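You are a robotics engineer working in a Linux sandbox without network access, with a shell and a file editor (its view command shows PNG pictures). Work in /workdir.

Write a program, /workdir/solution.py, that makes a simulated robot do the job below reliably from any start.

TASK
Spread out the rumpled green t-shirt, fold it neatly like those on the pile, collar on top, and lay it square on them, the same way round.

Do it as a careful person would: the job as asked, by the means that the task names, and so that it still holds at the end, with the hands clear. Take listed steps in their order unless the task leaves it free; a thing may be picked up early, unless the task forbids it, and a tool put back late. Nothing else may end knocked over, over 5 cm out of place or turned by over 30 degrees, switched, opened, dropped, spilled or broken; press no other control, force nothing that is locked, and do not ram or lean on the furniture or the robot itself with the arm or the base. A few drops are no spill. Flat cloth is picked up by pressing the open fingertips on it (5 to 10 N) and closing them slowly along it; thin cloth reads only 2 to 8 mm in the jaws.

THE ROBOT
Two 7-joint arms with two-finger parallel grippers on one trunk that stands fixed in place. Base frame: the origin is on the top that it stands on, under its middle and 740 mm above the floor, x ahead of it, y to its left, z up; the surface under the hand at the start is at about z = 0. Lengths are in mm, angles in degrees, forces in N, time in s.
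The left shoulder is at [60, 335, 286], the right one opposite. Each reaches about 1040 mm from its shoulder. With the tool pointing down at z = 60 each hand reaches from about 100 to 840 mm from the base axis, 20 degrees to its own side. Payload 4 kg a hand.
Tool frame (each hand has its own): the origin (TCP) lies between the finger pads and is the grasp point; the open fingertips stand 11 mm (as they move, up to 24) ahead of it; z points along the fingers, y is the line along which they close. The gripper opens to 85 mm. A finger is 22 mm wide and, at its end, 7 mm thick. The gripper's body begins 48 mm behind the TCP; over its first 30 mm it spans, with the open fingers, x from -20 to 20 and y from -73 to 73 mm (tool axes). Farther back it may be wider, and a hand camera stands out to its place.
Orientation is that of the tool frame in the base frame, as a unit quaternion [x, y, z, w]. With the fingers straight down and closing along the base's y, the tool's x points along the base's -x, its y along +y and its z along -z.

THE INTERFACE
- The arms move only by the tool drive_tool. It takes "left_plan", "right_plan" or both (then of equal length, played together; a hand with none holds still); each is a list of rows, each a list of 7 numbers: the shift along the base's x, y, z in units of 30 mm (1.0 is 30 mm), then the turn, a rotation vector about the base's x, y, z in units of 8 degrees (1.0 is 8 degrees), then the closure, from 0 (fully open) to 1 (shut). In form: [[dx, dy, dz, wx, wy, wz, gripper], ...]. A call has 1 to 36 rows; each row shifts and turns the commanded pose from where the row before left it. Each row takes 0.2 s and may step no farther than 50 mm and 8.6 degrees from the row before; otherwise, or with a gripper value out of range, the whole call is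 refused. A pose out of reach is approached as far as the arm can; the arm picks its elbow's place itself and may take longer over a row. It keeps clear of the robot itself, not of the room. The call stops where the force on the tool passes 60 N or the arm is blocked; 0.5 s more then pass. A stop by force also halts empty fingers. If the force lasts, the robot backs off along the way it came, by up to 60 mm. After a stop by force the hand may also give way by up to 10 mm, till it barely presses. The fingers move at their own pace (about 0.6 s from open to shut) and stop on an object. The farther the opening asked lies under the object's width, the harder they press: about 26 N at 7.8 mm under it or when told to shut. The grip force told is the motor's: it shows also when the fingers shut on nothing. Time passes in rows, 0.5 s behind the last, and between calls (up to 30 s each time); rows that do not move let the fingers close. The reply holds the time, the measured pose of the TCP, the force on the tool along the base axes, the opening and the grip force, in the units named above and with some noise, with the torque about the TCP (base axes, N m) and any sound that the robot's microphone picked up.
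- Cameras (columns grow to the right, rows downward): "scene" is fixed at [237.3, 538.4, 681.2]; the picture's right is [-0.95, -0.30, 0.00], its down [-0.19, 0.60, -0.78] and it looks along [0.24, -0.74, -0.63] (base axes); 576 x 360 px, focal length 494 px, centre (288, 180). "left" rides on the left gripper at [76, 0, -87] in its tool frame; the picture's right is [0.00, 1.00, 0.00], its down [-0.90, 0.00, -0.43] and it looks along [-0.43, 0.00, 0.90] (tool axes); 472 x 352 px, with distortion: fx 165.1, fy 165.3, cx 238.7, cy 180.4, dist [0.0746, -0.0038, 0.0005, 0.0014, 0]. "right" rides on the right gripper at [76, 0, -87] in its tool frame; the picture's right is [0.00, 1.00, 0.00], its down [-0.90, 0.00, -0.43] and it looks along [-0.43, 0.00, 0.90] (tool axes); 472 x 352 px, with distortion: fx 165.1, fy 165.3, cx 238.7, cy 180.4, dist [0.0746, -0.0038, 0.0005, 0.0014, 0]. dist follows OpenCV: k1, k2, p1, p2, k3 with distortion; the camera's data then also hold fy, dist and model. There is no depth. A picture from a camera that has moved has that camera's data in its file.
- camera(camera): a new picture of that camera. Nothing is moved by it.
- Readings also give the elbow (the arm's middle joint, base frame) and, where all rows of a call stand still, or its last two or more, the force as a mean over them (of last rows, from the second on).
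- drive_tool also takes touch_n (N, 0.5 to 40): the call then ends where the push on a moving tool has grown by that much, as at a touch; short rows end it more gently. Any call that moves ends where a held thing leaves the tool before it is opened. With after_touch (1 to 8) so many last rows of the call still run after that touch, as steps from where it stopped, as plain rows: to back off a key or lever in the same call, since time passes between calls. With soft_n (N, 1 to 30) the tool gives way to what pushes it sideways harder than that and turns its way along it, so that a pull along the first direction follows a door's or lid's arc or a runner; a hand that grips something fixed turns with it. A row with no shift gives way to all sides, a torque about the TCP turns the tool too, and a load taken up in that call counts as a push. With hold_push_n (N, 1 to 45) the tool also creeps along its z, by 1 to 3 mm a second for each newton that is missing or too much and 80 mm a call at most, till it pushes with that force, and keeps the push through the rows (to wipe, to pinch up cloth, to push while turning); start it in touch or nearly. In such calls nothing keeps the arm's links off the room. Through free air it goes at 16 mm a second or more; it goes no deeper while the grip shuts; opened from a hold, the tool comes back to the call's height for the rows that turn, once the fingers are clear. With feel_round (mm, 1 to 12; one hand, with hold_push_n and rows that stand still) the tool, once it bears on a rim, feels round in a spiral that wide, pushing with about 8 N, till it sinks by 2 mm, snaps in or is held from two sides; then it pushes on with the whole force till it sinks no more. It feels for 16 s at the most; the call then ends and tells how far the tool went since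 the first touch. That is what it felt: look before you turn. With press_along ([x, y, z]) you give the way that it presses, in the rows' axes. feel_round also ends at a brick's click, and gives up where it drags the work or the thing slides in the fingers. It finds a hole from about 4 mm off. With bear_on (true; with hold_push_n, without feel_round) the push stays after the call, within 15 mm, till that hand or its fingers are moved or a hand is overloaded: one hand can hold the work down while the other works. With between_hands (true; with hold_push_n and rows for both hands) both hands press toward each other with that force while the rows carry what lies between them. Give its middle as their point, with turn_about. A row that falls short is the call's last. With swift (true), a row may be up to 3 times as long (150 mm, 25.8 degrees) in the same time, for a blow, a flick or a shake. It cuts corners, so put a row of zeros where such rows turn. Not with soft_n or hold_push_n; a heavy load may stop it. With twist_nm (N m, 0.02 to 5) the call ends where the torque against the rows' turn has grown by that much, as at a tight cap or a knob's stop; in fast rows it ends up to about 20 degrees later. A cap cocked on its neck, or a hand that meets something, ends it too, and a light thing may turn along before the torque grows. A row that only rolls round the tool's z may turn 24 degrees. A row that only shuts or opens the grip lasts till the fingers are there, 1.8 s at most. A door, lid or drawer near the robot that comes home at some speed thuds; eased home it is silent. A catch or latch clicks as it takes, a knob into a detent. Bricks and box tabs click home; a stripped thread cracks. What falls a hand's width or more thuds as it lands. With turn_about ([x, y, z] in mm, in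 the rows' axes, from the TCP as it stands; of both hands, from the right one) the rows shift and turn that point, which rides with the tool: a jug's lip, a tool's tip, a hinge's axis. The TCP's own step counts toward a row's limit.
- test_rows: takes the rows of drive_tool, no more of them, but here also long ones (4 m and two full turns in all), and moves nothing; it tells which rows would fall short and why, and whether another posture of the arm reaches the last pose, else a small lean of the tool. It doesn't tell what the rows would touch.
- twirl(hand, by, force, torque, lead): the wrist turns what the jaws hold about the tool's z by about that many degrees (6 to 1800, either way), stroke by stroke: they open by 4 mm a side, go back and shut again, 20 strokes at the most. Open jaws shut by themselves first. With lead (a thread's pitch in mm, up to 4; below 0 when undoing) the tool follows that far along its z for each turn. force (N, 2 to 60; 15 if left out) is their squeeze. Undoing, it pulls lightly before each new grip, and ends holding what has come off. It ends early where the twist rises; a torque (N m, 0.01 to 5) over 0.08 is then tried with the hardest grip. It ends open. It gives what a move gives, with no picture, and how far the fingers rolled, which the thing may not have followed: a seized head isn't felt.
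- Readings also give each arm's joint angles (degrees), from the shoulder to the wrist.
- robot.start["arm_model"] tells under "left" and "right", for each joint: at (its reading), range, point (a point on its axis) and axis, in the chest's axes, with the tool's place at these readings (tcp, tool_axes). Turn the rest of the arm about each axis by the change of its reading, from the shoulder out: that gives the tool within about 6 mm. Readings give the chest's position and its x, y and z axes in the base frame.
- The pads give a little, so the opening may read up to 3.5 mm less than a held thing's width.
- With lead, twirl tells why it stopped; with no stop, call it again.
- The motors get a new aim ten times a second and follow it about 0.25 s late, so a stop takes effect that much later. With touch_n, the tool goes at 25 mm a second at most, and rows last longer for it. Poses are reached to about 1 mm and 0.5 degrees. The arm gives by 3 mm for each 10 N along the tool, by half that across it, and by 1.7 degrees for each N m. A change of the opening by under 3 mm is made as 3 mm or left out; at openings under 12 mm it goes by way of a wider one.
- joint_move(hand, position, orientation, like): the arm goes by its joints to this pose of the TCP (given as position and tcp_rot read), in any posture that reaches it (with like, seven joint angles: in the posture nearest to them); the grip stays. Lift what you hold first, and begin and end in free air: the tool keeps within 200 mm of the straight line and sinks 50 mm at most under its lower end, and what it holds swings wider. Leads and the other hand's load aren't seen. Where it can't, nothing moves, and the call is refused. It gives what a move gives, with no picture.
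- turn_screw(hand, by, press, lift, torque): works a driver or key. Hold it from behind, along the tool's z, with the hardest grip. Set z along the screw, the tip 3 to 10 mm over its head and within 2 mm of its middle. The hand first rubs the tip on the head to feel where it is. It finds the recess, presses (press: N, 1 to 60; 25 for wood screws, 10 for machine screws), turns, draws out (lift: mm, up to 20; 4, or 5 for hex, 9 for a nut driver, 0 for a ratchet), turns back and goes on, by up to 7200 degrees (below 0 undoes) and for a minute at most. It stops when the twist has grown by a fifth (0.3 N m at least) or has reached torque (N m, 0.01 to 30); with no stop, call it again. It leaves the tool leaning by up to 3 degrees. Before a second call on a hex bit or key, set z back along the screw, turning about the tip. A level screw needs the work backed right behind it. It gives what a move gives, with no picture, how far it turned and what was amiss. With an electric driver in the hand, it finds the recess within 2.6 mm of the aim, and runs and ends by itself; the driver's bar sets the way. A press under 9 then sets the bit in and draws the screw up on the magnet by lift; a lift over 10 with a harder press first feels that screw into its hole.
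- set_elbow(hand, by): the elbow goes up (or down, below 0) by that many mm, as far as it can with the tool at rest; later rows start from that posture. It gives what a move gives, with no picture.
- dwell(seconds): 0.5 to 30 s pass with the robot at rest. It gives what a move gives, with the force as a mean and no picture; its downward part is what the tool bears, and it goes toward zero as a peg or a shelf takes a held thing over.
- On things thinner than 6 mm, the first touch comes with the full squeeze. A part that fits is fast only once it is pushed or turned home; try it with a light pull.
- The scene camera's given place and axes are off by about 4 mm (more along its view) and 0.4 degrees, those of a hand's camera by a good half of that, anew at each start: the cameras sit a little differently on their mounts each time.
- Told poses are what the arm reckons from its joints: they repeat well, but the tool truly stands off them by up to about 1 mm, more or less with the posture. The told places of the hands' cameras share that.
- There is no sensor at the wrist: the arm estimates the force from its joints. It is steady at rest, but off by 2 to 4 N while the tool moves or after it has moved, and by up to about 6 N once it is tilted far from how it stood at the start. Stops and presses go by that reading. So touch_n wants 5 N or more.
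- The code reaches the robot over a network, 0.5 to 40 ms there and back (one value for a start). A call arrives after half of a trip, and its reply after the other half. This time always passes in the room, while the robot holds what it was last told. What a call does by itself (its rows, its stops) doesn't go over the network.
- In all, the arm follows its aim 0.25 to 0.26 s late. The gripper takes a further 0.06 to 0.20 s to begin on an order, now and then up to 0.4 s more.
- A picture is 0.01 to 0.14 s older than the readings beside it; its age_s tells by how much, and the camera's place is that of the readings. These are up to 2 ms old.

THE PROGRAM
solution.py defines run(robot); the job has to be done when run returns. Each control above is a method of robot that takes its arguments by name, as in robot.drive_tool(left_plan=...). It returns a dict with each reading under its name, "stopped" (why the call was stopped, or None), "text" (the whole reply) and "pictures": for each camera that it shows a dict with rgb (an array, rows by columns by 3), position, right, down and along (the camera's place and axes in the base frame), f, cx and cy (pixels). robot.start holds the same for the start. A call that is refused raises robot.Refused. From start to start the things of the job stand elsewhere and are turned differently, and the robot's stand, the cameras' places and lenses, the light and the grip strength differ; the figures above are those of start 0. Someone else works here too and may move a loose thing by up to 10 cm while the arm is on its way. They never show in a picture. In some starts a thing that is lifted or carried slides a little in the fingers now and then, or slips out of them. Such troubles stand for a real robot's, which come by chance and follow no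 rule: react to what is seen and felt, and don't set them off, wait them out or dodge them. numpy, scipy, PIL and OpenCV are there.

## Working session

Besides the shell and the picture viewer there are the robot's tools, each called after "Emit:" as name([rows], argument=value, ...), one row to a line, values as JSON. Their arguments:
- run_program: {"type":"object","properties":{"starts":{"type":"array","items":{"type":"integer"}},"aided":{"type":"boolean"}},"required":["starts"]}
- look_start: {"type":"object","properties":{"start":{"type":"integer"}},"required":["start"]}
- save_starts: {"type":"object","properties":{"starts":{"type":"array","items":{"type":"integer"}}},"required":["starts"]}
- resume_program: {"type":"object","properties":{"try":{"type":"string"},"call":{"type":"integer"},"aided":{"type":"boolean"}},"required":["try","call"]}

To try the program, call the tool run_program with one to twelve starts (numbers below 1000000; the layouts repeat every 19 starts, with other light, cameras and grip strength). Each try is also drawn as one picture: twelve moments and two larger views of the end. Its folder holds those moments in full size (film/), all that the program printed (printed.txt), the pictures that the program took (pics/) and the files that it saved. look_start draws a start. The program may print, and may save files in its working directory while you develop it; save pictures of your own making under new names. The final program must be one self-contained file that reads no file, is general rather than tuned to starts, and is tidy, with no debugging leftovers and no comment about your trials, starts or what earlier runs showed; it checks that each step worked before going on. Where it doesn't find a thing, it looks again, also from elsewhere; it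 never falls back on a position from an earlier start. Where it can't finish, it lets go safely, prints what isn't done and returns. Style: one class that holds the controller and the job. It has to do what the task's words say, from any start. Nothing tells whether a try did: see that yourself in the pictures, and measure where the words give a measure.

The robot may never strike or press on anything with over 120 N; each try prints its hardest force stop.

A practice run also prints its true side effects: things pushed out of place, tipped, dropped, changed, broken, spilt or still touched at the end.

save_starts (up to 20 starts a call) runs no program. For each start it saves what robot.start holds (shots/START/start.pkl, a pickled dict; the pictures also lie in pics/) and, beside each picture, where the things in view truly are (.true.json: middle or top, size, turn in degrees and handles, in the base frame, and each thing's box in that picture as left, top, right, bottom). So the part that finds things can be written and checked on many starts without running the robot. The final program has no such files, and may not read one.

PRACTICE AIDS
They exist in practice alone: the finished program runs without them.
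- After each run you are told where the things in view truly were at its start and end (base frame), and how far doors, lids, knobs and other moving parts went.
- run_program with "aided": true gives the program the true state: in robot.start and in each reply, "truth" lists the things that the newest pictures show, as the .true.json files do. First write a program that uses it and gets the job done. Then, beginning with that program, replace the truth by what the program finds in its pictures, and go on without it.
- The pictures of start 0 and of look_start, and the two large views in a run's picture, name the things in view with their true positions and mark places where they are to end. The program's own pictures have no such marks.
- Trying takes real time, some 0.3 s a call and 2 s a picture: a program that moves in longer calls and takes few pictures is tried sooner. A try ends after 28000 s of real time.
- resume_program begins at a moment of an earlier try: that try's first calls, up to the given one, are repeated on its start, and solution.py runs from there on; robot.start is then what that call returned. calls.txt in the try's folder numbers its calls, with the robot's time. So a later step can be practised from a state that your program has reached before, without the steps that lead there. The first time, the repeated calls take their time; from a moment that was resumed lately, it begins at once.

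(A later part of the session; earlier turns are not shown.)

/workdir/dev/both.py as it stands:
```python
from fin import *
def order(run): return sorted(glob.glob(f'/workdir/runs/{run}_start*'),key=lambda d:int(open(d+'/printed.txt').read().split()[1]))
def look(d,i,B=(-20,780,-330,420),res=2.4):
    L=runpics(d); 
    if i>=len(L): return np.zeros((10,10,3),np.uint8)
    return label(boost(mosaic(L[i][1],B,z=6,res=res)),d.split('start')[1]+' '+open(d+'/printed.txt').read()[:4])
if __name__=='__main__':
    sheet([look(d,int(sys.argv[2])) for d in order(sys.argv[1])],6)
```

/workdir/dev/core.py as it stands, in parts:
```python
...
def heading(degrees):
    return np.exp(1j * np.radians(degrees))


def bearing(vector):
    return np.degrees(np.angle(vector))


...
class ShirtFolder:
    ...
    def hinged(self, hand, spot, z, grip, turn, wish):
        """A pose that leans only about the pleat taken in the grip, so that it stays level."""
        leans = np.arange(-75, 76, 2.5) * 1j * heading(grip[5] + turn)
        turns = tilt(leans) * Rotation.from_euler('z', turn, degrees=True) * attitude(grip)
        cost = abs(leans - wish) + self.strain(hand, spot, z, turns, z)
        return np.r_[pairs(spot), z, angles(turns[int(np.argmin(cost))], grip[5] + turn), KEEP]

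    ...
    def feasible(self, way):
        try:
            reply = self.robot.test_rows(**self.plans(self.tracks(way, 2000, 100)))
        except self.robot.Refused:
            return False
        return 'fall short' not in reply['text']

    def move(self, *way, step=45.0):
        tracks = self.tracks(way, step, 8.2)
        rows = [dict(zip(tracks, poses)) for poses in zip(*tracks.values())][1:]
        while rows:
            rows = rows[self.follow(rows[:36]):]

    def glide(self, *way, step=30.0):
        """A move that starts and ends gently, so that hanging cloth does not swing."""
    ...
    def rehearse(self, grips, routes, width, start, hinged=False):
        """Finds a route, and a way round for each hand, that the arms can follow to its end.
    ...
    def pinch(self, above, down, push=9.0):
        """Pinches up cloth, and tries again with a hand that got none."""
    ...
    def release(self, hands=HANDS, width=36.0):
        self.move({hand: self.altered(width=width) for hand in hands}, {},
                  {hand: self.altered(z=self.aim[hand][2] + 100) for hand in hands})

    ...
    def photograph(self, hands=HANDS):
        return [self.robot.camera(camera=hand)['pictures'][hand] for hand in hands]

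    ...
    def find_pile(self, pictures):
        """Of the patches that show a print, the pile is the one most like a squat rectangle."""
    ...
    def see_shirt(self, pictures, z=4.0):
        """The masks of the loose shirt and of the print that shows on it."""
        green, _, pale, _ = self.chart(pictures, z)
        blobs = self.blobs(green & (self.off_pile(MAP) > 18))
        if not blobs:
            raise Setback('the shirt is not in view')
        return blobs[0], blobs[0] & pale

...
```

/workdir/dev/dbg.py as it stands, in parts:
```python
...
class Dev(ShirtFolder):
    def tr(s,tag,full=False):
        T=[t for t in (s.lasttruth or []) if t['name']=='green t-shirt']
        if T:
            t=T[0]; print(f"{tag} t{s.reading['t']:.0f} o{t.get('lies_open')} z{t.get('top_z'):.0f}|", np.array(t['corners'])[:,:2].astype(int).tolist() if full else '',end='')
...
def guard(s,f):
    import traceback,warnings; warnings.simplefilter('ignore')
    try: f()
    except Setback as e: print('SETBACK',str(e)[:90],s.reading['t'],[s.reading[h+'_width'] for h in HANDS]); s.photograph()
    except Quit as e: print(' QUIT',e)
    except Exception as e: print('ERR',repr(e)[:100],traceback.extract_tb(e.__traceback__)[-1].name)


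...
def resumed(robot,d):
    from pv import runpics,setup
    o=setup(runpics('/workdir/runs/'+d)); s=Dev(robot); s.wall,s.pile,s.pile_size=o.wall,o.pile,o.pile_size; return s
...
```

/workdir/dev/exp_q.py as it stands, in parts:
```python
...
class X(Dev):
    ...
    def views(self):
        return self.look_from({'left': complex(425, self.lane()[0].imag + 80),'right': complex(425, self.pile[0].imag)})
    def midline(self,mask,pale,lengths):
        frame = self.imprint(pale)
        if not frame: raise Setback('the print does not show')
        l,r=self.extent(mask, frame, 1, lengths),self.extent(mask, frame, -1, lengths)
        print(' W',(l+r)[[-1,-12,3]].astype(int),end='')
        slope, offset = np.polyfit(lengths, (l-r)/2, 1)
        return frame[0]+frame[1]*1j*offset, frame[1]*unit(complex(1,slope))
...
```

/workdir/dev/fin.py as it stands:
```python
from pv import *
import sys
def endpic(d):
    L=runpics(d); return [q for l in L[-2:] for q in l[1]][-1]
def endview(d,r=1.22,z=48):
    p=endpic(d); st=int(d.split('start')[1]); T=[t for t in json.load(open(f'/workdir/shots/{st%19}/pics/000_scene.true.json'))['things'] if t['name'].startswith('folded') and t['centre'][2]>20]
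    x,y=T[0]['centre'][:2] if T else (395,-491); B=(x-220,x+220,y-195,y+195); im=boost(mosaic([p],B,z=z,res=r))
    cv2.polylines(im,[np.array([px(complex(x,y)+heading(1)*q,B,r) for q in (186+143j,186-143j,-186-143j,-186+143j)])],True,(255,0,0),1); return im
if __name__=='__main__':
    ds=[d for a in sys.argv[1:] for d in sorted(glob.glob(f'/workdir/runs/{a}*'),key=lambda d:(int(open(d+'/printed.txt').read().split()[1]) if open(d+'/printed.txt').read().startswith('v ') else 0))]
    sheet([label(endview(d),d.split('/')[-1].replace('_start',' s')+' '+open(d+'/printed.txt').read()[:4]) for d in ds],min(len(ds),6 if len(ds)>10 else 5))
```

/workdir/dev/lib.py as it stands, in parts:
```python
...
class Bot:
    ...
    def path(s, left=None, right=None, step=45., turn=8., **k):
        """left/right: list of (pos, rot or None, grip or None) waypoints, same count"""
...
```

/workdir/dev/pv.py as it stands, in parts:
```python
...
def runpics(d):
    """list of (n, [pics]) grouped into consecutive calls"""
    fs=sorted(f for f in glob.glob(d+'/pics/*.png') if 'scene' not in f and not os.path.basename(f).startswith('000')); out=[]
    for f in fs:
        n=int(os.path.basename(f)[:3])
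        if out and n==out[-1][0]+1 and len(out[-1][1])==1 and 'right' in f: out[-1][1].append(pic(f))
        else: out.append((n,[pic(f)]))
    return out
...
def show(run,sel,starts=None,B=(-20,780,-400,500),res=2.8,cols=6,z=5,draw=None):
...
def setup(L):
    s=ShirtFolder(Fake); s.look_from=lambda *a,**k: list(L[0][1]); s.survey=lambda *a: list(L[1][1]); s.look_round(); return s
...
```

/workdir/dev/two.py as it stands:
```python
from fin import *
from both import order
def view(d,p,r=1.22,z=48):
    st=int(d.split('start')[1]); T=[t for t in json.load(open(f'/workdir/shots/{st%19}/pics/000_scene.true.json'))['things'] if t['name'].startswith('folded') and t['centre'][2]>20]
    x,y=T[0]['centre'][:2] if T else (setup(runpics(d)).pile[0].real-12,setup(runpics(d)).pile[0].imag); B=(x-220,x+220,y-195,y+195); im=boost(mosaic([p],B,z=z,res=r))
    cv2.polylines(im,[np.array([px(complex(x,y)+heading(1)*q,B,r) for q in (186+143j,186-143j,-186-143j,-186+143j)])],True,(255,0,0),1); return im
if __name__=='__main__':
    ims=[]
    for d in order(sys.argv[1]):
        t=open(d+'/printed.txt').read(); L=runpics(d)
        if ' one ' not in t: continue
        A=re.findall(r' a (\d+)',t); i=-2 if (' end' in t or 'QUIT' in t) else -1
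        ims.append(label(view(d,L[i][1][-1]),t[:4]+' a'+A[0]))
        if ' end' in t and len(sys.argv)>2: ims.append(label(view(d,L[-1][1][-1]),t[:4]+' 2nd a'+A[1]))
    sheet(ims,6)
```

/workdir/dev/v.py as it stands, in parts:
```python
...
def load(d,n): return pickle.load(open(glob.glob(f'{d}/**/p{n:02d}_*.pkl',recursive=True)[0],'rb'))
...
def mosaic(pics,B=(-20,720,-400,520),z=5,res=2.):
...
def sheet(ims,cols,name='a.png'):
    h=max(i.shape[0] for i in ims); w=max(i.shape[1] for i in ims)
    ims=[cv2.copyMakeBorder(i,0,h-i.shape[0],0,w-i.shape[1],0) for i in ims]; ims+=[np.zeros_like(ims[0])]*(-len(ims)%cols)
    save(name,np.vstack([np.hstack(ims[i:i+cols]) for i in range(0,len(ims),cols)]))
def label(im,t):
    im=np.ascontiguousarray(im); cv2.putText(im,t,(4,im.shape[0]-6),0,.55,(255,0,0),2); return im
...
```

View /workdir/dev/a.png

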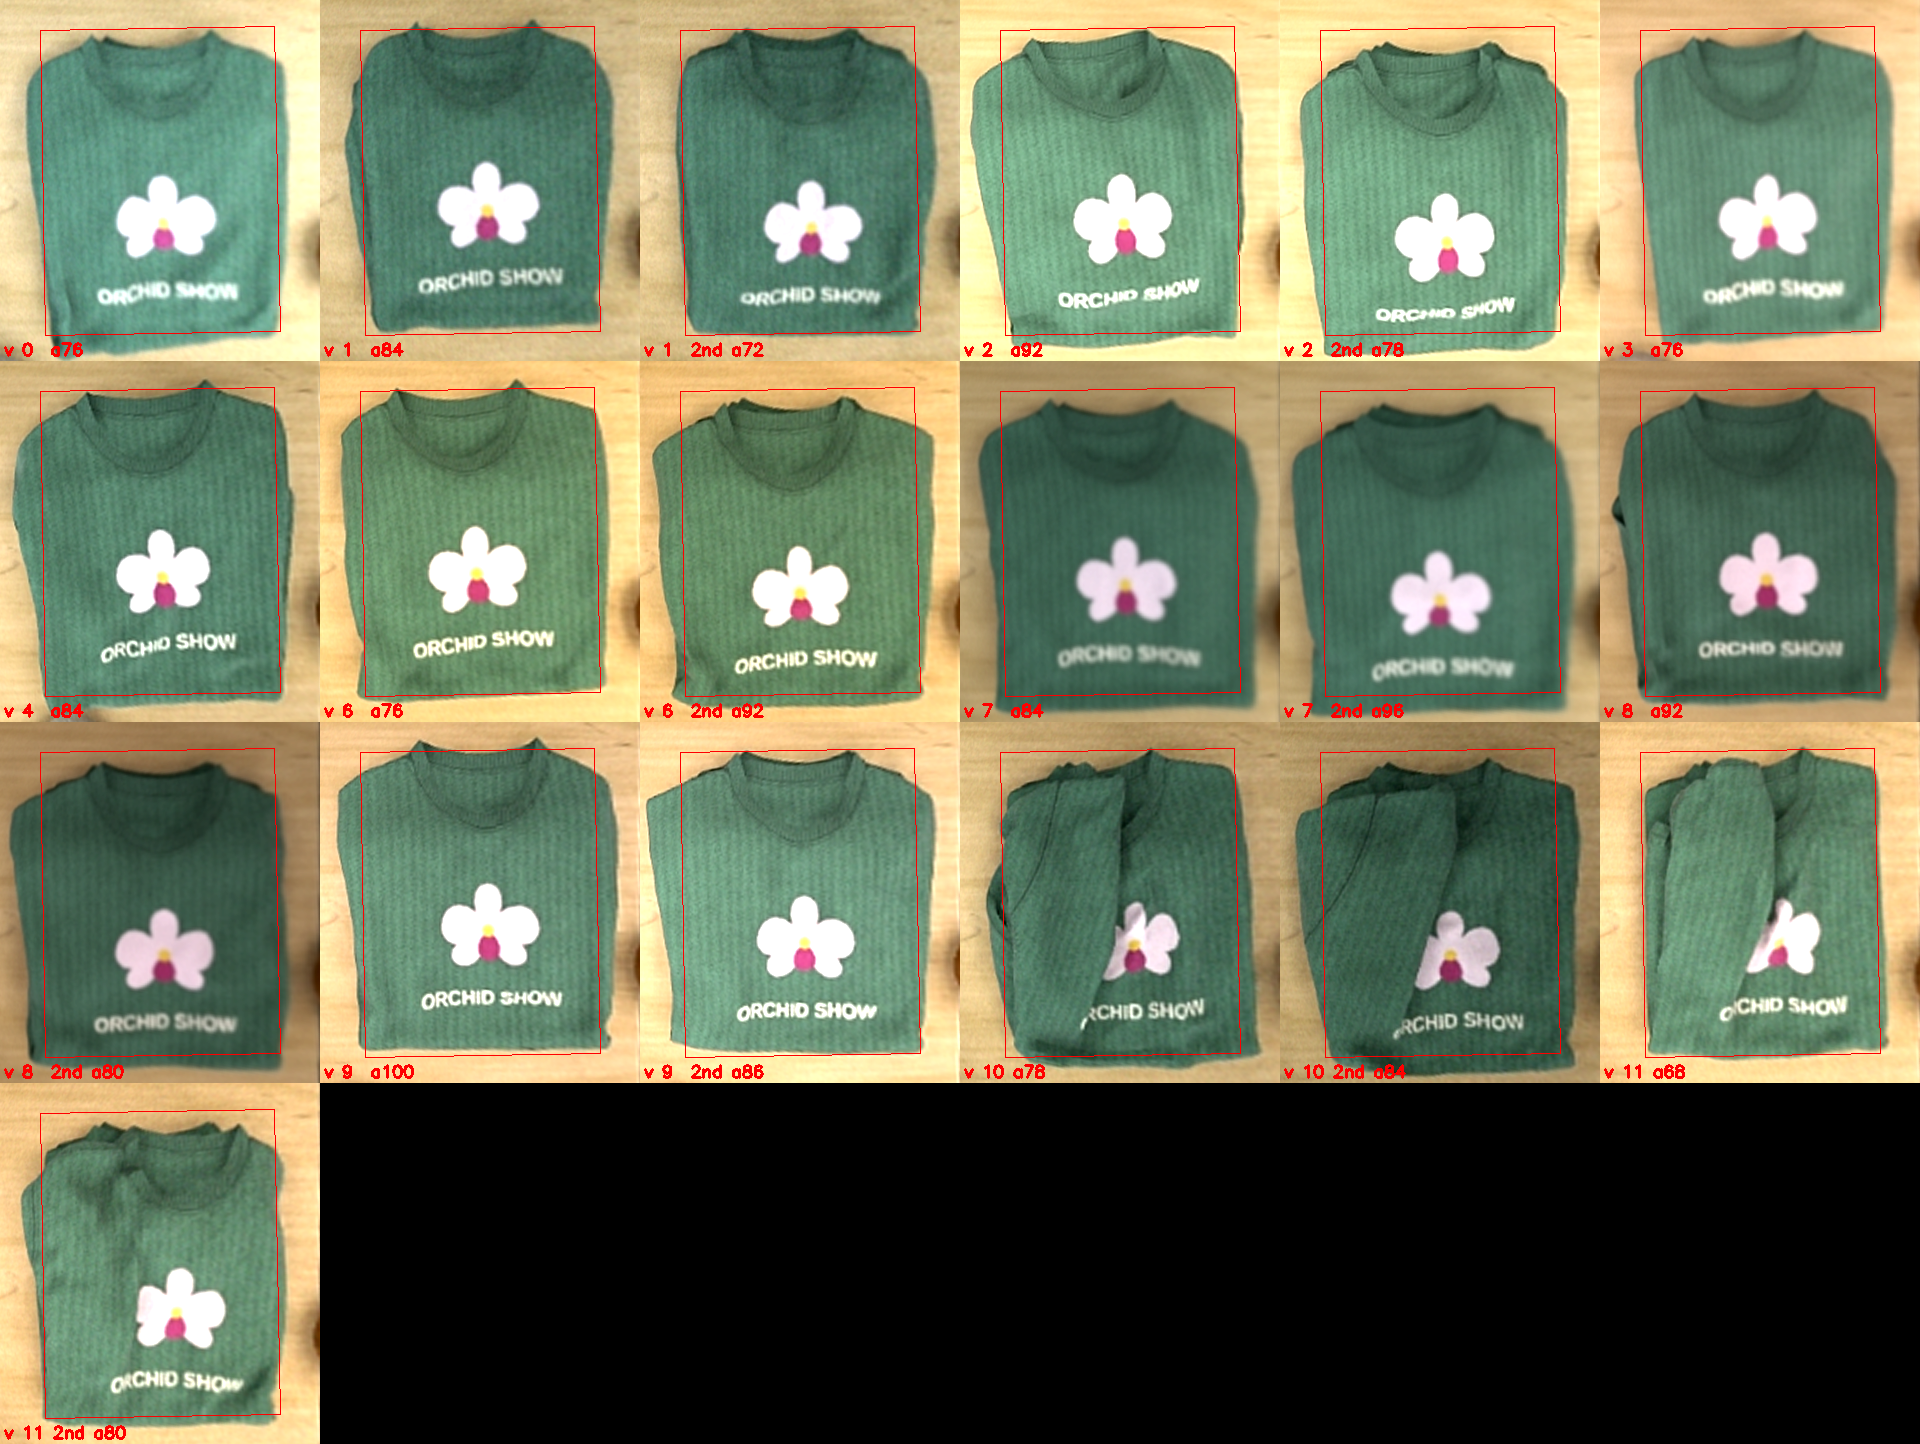

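```bash
cd /workdir/dev
python - <<'E'
from pv import *
show('044',[2,3,4,5,6],[289],B=(-20,780,-420,520),res=2.4,cols=5)
E
cat ../runs/044_start289/calls.txt | sed -n 28,50p | cut -c1-150
```

```text
28 55.9 s drive_tool
29 55.9 s camera
30 56.0 s camera
31 59.0 s drive_tool
32 59.0 s test_rows
33 62.7 s drive_tool
34 64.4 s drive_tool
35 66.1 s drive_tool
36 74.0 s drive_tool
37 76.1 s drive_tool
38 79.0 s drive_tool
39 81.3 s drive_tool
40 81.3 s camera
41 81.3 s camera
42 81.5 s test_rows
43 86.0 s drive_tool
44 87.7 s drive_tool
45 95.6 s drive_tool
46 97.0 s drive_tool
47 97.7 s drive_tool
48 99.6 s drive_tool
49 102.8 s drive_tool
50 102.9 s camera
```

View /workdir/dev/a.png

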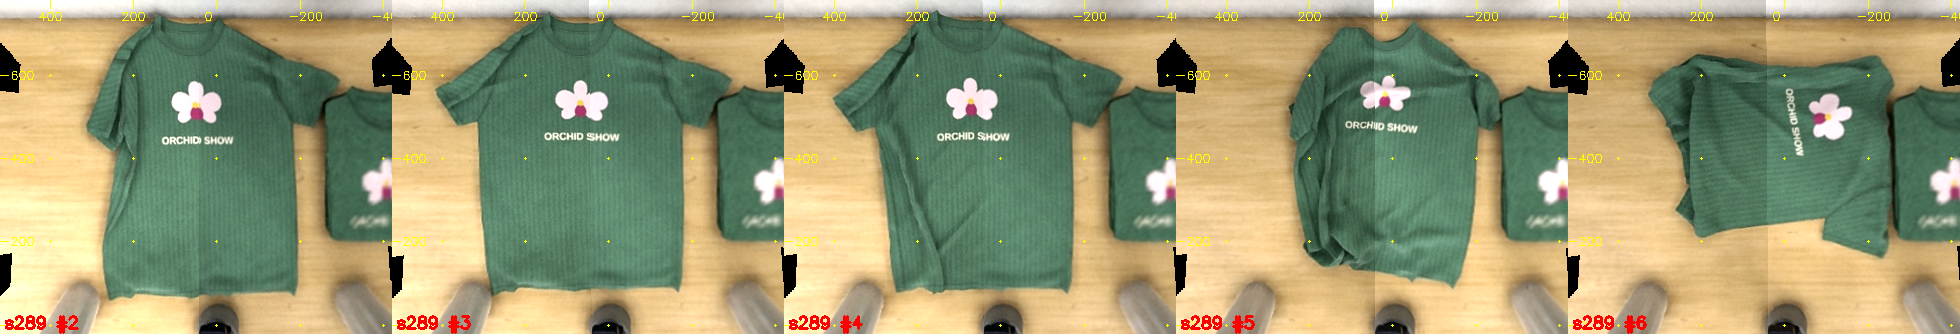

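```bash
cd /workdir/runs; grep -l -E "left the tool|\[left\]|lost the cloth" 03[6-9]_*/printed.txt 04*/printed.txt | while read f; do echo "$f: $(tr '\n' ' ' < $f | grep -o -E '.{70}(SB:|SETBACK|\[left\]).{0,130}' | head -2 | cut -c1-230)"; done; ls 044_start289; ls -d 03[6-9]_* 04[0-4]_* | sed 's/.*start//' | sort -n | tr '\n' ' '
```

```text
037_start217/printed.txt:  o0.85 z28| f734-8j -1 p 2.4 oo t65 o0.9 z27| f734-7j -1 p 6.5 6.7[]  SB: stopped in row 4 (left hand): the held thing left the tool; the commanded pose is now the  79.2 [0.0, 3.1] QUIT  
038_start230/printed.txt:  t110 o0.55 z29| f719-13j 0 p 8.1 8.5 h t134 o0.41 z41|  p 3.6 8.5[]  SB: stopped in row 27 (right hand): the held thing left the tool; the commanded pose is now th 152.2 [3.6, 0.0] QUIT  
038_start235/printed.txt:  z42| f727+60j 2 W [336 310 292] L -369 hem [-170, -164] p 3.6 1.6[]  SB: stopped in row 3 (right hand): the held thing left the tool; the commanded pose is now the 183.4 [3.6, 0.0] QUIT  
040_start249/printed.txt: 9 o0.85 z36| f737-1j 0 p 2.8 oo t66 o0.9 z27| f743+5j -0 p 7.2 7.2[]  SB: stopped in row 4 (left hand): the held thing left the tool; the commanded pose is now the  80.7 [0.0, 3.2] QUIT  
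044_start289/printed.txt: o0.85 z37| f750+53j 1 p 7.2 oo t81 o0.92 z35| f759+67j 0 p 7.5 6.7[]  SB: stopped in row 4 (left hand): the held thing left the tool; the commanded pose is now the  97.0 [0.0, 2.3] uo t103 o0.88 z30| f75
calls.txt
film
film.png
pics
printed.txt
solution.py
0 4 190 191 192 193 194 195 198 199 200 203 206 208 209 210 211 215 216 217 219 221 223 224 225 227 229 230 232 233 234 235 236 238 240 241 242 243 247 248 249 250 253 254 255 257 259 260 261 262 262 262 266 267 268 269 272 273 274 276 278 279 280 281 282 283 284 285 286 287 288 289 290 291 292 293 
```

```bash
cd /workdir/runs; ls 044_start285/film | head -20; python - <<'E'
import cv2
im=cv2.imread('/workdir/runs/044_start285/film.png'); print(im.shape)
E
```

```text
00_0s.png
01_12s.png
02_29s.png
03_41s.png
04_60s.png
05_73s.png
06_87s.png
07_99s.png
08_116s.png
09_129s.png
10_149s.png
11_165s.png
(1000, 1280, 3)
```

View /workdir/runs/044_start285/film.png

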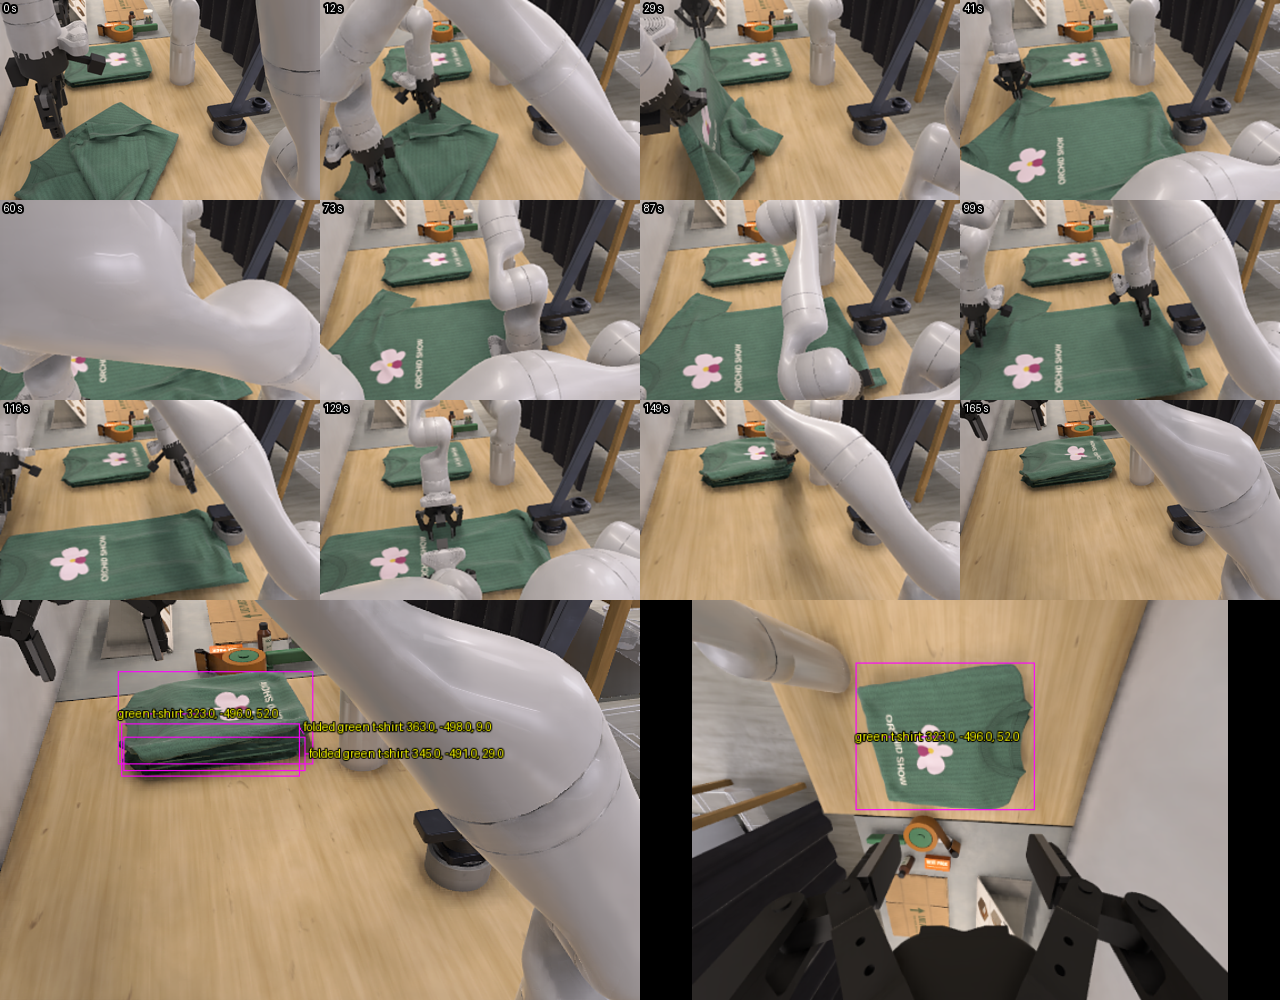

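```bash
cd /workdir/dev; python - <<'E'
from pv import *
from both import order
T=json.load(open('/workdir/shots/0/pics/000_scene.true.json'))['things']
for t in json.load(open('/workdir/shots/1/pics/000_scene.true.json'))['things']:
    if 'shirt' in t['name']: print({k:v for k,v in t.items() if k not in('box',)})
P={0:(345,-491),3:(345,-541),16:(345,-441),5:(395,-541),18:(395,-541),4:(395,-391),9:(395,-391),11:(395,-391)}
for d in order('044'):
    L=runpics(d); s=setup(L); st=int(d.split('start')[1]); c=complex(*P.get(st%19,(395,-491)))
    a=(s.pile[0]-c,bearing(s.pile[1]),s.pile_size)
    if len(L)<8: continue
    k=-3 if ' end' in open(d+'/printed.txt').read() or 'QUIT' in open(d+'/printed.txt').read() else -2
    s.find_pile(L[k][1]); print(st,f'{a[0]:.0f} {a[1]:.1f} {a[2]:.0f} | {s.pile[0]-c:.0f} {bearing(s.pile[1]):.1f} {s.pile_size:.0f}')
E
grep -o 'end[01].*' ../runs/043_start26[67]/printed.txt
```

```text
{'name': 'green t-shirt', 'centre': [357.0, -19.0, 9.0], 'corners': [[269.0, 201.0, 30.0], [195.0, -177.0, 12.0], [426.0, -307.0, 2.0], [567.0, 109.0, 8.0]], 'top_z': 62.0, 'own_corners': [[294.0, -151.0, 10.0], [449.0, -99.0, 38.0], [445.0, -288.0, 1.0], [262.0, -50.0, 7.0]], 'lies_open': 0.39, 'neck': [566.0, 78.0, 2.0]}
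{'name': 'folded green t-shirt', 'centre': [395.0, -491.0, 29.0], 'size': [286.0, 372.0, 20.0], 'yaw': -89.0, 'tilt': 0, 'foot_top_z': [20.0, 39.0]}
{'name': 'folded green t-shirt', 'centre': [413.0, -498.0, 9.0], 'size': [286.0, 372.0, 20.0], 'yaw': -91.0, 'tilt': 0, 'foot_top_z': [-4.0, 22.0]}
288 -2-1j 1.2 357+278j | -3-1j 1.4 358+280j
293 -4+1j 1.4 356+279j | -4-1j 1.5 356+280j
292 -6-0j 1.2 357+279j | -6-0j 1.1 356+279j
285 -2-3j 1.6 351+275j | -2-3j 1.6 353+275j
282 -2-1j 1.4 357+280j | -2-1j 1.4 358+280j
286 0+2j 1.6 358+281j | -0+2j 1.6 358+281j
290 -7+2j 1.2 357+279j | -7+3j 1.4 357+280j
283 -3+2j 1.3 356+279j | -3+3j 1.3 356+279j
291 -4-1j 1.2 354+278j | -4-1j 1.2 355+278j
284 -4-6j 1.6 359+281j | -5-5j 1.7 360+283j
287 -1+0j 1.4 355+278j | -1+1j 1.3 354+278j
../runs/043_start266/printed.txt:end0 t151 o0.32 z83| [[483, -347], [153, -361], [173, -631], [486, -643]]
../runs/043_start267/printed.txt:end0 t148 o0.32 z83| [[554, -361], [211, -369], [213, -632], [548, -655]]
```

```bash
cd /workdir/dev; cat > me.py <<'E'
from pv import *
from both import order
P={0:(345,-491),3:(345,-541),16:(345,-441),5:(395,-541),18:(395,-541),4:(395,-391),9:(395,-391),11:(395,-391)}
def measure(d,p):
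    st=int(d.split('start')[1]); c=complex(*P.get(st%19,(395,-491))); r=1.0
    B=(c.real-240,c.real+240,c.imag-210,c.imag+210); out={}
    for z in (42,56):
        im=cv2.GaussianBlur(mosaic([p],B,z=z,res=r).astype(np.float32),(0,0),1)+1; g=(im[...,1]-im[...,0])/(im[...,1]+im[...,0])
        lo,hi=np.percentile(g,8),np.percentile(g,75); m=g>(lo*.62+hi*.38)
        lab,n=ndimage.label(m); m=ndimage.binary_fill_holes(lab==np.bincount(lab.ravel())[1:].argmax()+1)
        i,j=np.nonzero(m); out[z]=((B[1]-i*r)+1j*(B[3]-j*r)-c)/heading(1)
    o=out[42]; f=out[56]
    ex=lambda o,s,x:(s*o.imag[abs(o.real-x)<6]).max()
    top=o[o.real>o.real.max()-14]
    return dict(far=o.real.max()-186,near=-186-np.median([f.real[abs(f.imag-y)<4].min() for y in range(-110,111,20)]),nearmax=-186-f.real.min(),
      Lmax=o.imag.max()-143,Rmax=-o.imag.min()-143,Lmid=ex(f,1,0)-143,Rmid=ex(f,-1,0)-143,Lf=ex(f,1,-150)-143,Rf=ex(f,-1,-150)-143,W=np.ptp(o.imag),Len=o.real.max()-f.real.min())
if __name__=='__main__':
    rows=[]
    for d in sorted(glob.glob(f'/workdir/runs/{sys.argv[1]}_start*'),key=lambda d:(int(open(d+'/printed.txt').read().split()[1]) if open(d+'/printed.txt').read().startswith('v ') else 0,d)):
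        t=open(d+'/printed.txt').read(); L=runpics(d)
        if t.startswith('v ') and ' one ' not in t and ' end' not in t: continue
        i=-2 if (' one ' in t and (' end' in t or 'QUIT' in t)) else -1
        try: m=measure(d,L[i][1][-1])
        except Exception as e: print(d[-3:],'?'); continue
        if not rows: print('        ',*[f'{k:>5}'[:5] for k in m])
        rows.append(list(m.values())); print(t[:4] if t.startswith('v ') else '    ',d[-3:],*[f'{v:5.0f}' for v in m.values()])
    print('median  ',*[f'{v:5.0f}' for v in np.median(rows,0)])
E
python me.py 044; python - <<'E'
from me import *
d='/workdir/runs/044_start286'; print({k:round(v) for k,v in measure(d,runpics(d)[-3][1][-1]).items()})
d='/workdir/runs/044_start290'; print({k:round(v) for k,v in measure(d,runpics(d)[-3][1][-1]).items()})
E
```

```text
           far  near nearm  Lmax  Rmax  Lmid  Rmid    Lf    Rf     W   Len
v 0  288    -4    14    25    20    17    12     7    -5    -4   323   393
v 1  293    -7     4     8    23    21    17    12    -7    -6   331   373
v 2  292    -2     9    13    39    10    29     1    -2    -6   335   384
v 3  285    -5     3     9    10    23    -0    14   -16     0   318   376
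v 4  282    10     7    22    37    23    27    12     5     0   346   404
v 6  286    10    -1     4    26    17    20    10     6     1   329   387
v 7  290   -12    15    16    28    29    14    18     8    13   343   377
v 8  283    -3     6     8    37    27    25    17     7     7   350   377
v 9  291    -3     5     7    30    29    18    20     5    10   345   376
v 10 284     1     9    13    21    26    18    13    -7    15   333   386
v 11 287     2    -2     1    -1    13    -3     1    -5     4   298   375
median      -3     6     9    26    23    18    12    -2     1   333   377
{'far': -11, 'near': -19, 'nearmax': -18, 'Lmax': 0, 'Rmax': -10, 'Lmid': -6, 'Rmid': -18, 'Lf': -10, 'Rf': -18, 'W': 276, 'Len': 343}
{'far': -18, 'near': -13, 'nearmax': -12, 'Lmax': 0, 'Rmax': -10, 'Lmid': -5, 'Rmid': -19, 'Lf': -9, 'Rf': -19, 'W': 276, 'Len': 342}
```

```bash
cd /workdir/dev
grep -n -B3 -A3 "camera" ../runs/044_start293/calls.txt | sed -n '/^4[0-9]/,$p' | awk -F'[-:]' '{print $2}' | sed -n 1,22p | tr '\n' ';'
cat > exp_r.py <<'E'
import sys; sys.path.insert(0,'/workdir/dev')
from exp_q import *
def take(s,a,demand=(-20,12),width=55):
    pictures = s.views(); s.find_pile(pictures)
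    mask, pale = s.see_shirt(pictures, 10.0)
    origin,axis=s.midline(mask,pale,np.arange(-400, -100, 10))
    size = s.pile_size.real + 12; fold=origin-axis*size
    centre, toward = s.pile; centre=centre+6*toward
    turn, high = bearing(toward / axis), PILE_Z + size + 60
    far = centre + toward * (size / 2 + 14); more={'left':4,'right':1}
    def stop(spot,z,beta=0,slack=-4,back=0,dz=0):
        return {hand:(spot+1j*toward*side*(a+more[hand]-slack),z+side*dz,turn-side*beta,back*(side>0)) for hand,side in SIDE.items()}
    def lay(part): return far-toward*(10+(size-12)*part), high-30-(high-30-PILE_Z-48)*part
    leans={'left':45j,'right':-8j}
    grips = {hand: (fold + 1j * axis * side * (a+more[hand]), 1j * axis, leans[hand]) for hand, side in SIDE.items()}
    routes=[[stop(fold+axis*70,120),stop(fold+axis*210,310),stop(complex(far.real,fold.imag),high),stop(far,high),stop(far,high,*demand),stop(*lay(.5),*demand,back*.6),stop(*lay(1),back=back)] for back in (0,20)]
    way=s.rehearse(grips,routes,width,36,True); down=way[1]
    def P(*a,**k): return {hand:s.hinged(hand,spot,z,down[hand],t,w) for hand,(spot,z,t,w) in stop(*a,**k).items()}
    print([int(d[5]) for d in down.values()],end='')
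    s.pinch(*way[:2],9); s.glide(*way[2:5],step=45); s.glide(way[5],step=48)
    return P,far,high,lay
def trials(s,P,far,high,lay,V,part=.55):
    for i,v in enumerate(V):
        w=[P(far,high,*v),P(*lay(0),*v),P(*lay(part),*v)]
        if not s.feasible(w): print(' X',v,end=''); continue
        s.move(w[0],{},{},{},step=12); s.glide(*w[1:],step=40); s.photograph(); s.robot.camera(camera='scene'); print(' ok',v,end='')
        if i<len(V)-1: s.glide(w[1],w[0],step=48)
def finish(s,P,lay):
    s.glide(P(*lay(1)),step=34); s.release(width=30); s.views(); s.tr(' end')
def start(robot,d):
    o=resumed(robot,d); s=X(robot); s.wall,s.pile,s.pile_size=o.wall,o.pile,o.pile_size; return s
def run(robot):
    s=start(robot,'044_start293')
    def job():
        P,far,high,lay=take(s,66)
        trials(s,P,far,high,lay,[(0,-4),(-20,2),(-35,8),(0,12),(-20,18),(-50,16)])
        finish(s,P,lay)
    guard(s,job)
E
cp exp_r.py ../solution.py
```

```text
40 73.1 s drive_tool;41 74.8 s drive_tool;;43 84.5 s drive_tool;44 86.6 s drive_tool;45 90.6 s drive_tool;46 90.6 s camera;47 90.7 s camera;48 92.8 s drive_tool;49 92.8 s camera;50 92.8 s camera;51 93.2 s test_rows;52 96.9 s drive_tool;53 98.7 s drive_tool;;58 117.1 s drive_tool;59 120.9 s drive_tool;60 124.8 s drive_tool;61 124.8 s camera;62 124.9 s camera;63 125.1 s test_rows;64 131.6 s drive_tool;
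```

Emit:
resume_program(try="044_start293", call=47, aided=true)

```text
start 293: the program ran to its end; ended at 183 s after 49 calls; force stops 0; side effects: none; picture: runs/045_start293/film.png
truly, at the start (base frame, mm): green t-shirt middle [356.0, 41.0, 9.0], its own corners (two of the hem, then the upper outer ends) [[294.0, -92.0, 10.0], [449.0, -38.0, 38.0], [446.0, -227.0, 1.0], [261.0, 9.0, 7.0]], the middle of its top edge [564.0, 140.0, 2.0], 39% lying open; folded green t-shirt middle [395.0, -491.0, 29.0], turned -89.0 degrees; folded green t-shirt middle [413.0, -498.0, 9.0], turned -91.0 degrees
truly, at the end (base frame, mm): green t-shirt middle [385.0, -491.0, 59.0], its own corners (two of the hem, then the upper outer ends) [[449.0, -474.0, 41.0], [497.0, -527.0, 53.0], [493.0, -508.0, 66.0], [504.0, -434.0, 45.0]], the middle of its top edge [559.0, -484.0, 57.0], 27% lying open; folded green t-shirt middle [395.0, -491.0, 29.0], turned -89.0 degrees; folded green t-shirt middle [413.0, -498.0, 9.0], turned -91.0 degrees
 W [258 260 262][92, -87] p 5.1 8.8 ok (0, -4) ok (-20, 2) X (-35, 8) ok (0, 12) ok (-20, 18) ok (-50, 16) end t183 o0.27 z97|
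```

```bash
cd /workdir/dev; cat > tl.py <<'E'
from two import *
d=glob.glob(f'/workdir/runs/{sys.argv[1]}_start*')[0]; L=runpics(d)
S=sorted(f for f in glob.glob(d+'/pics/*scene.png') if not os.path.basename(f).startswith('000'))
ims=[]
for n,l in L[1:]:
    ims.append(label(view(d,l[-1],z=44),str(n)+'R'))
for n,l in L[1:]:
    ims.append(label(view(d,l[0],z=44),str(n)+'L'))
k=len(L)-1
if len(sys.argv)>2:
    for f in S: ims.append(cv2.resize(cv2.imread(f)[...,::-1][0:200,60:240],(319,360)))
sheet(ims,k)
E
python tl.py 045 1
```

```text
(no output)
```

View /workdir/dev/a.png

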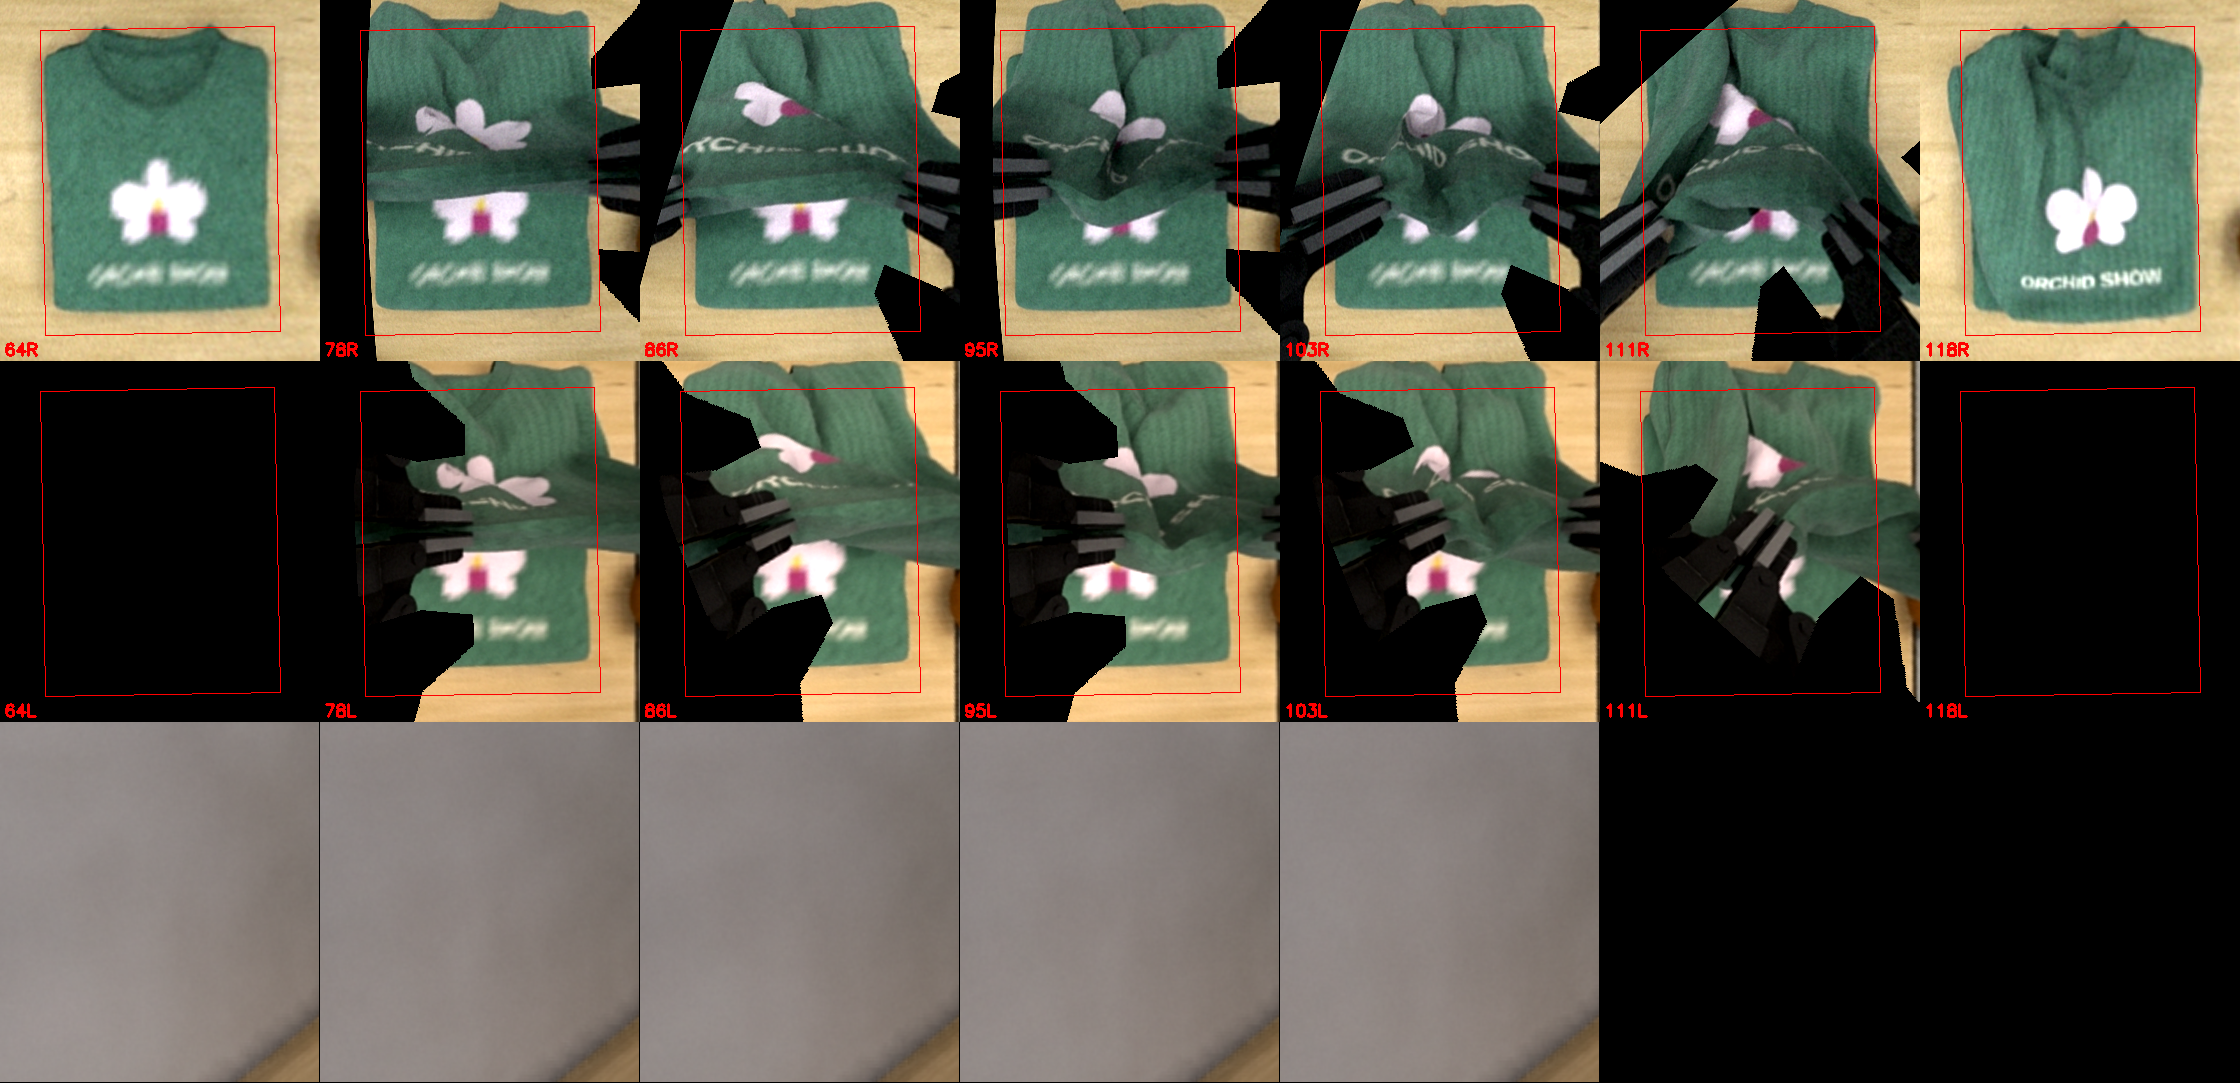

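```bash
cd /workdir/dev
python - <<'E'
from pv import *
fs=[f for f in sorted(glob.glob('/workdir/runs/04[45]_start*/film/*.png'))]
sel=[]
for d in sorted(glob.glob('/workdir/runs/044_start*')):
    C=[l.split() for l in open(d+'/calls.txt') if l[0].isdigit()]
    t=open(d+'/printed.txt').read(); m=re.search(r'ff t(\d+).* one t(\d+)',t)
    if not m: continue
    t0,t1=int(m[1]),int(m[2])
    for f in sorted(glob.glob(d+'/film/*.png')):
        s=int(re.search(r'_(\d+)s',f)[1])
        if t1-22<s<t1-9: sel.append((f,t1-s))
print(len(sel))
sheet([label(cv2.imread(f)[...,::-1].copy(),f.split('/')[3][-3:]+' -'+str(k)) for f,k in sel[:9]],3)
E
```

```text
5
```

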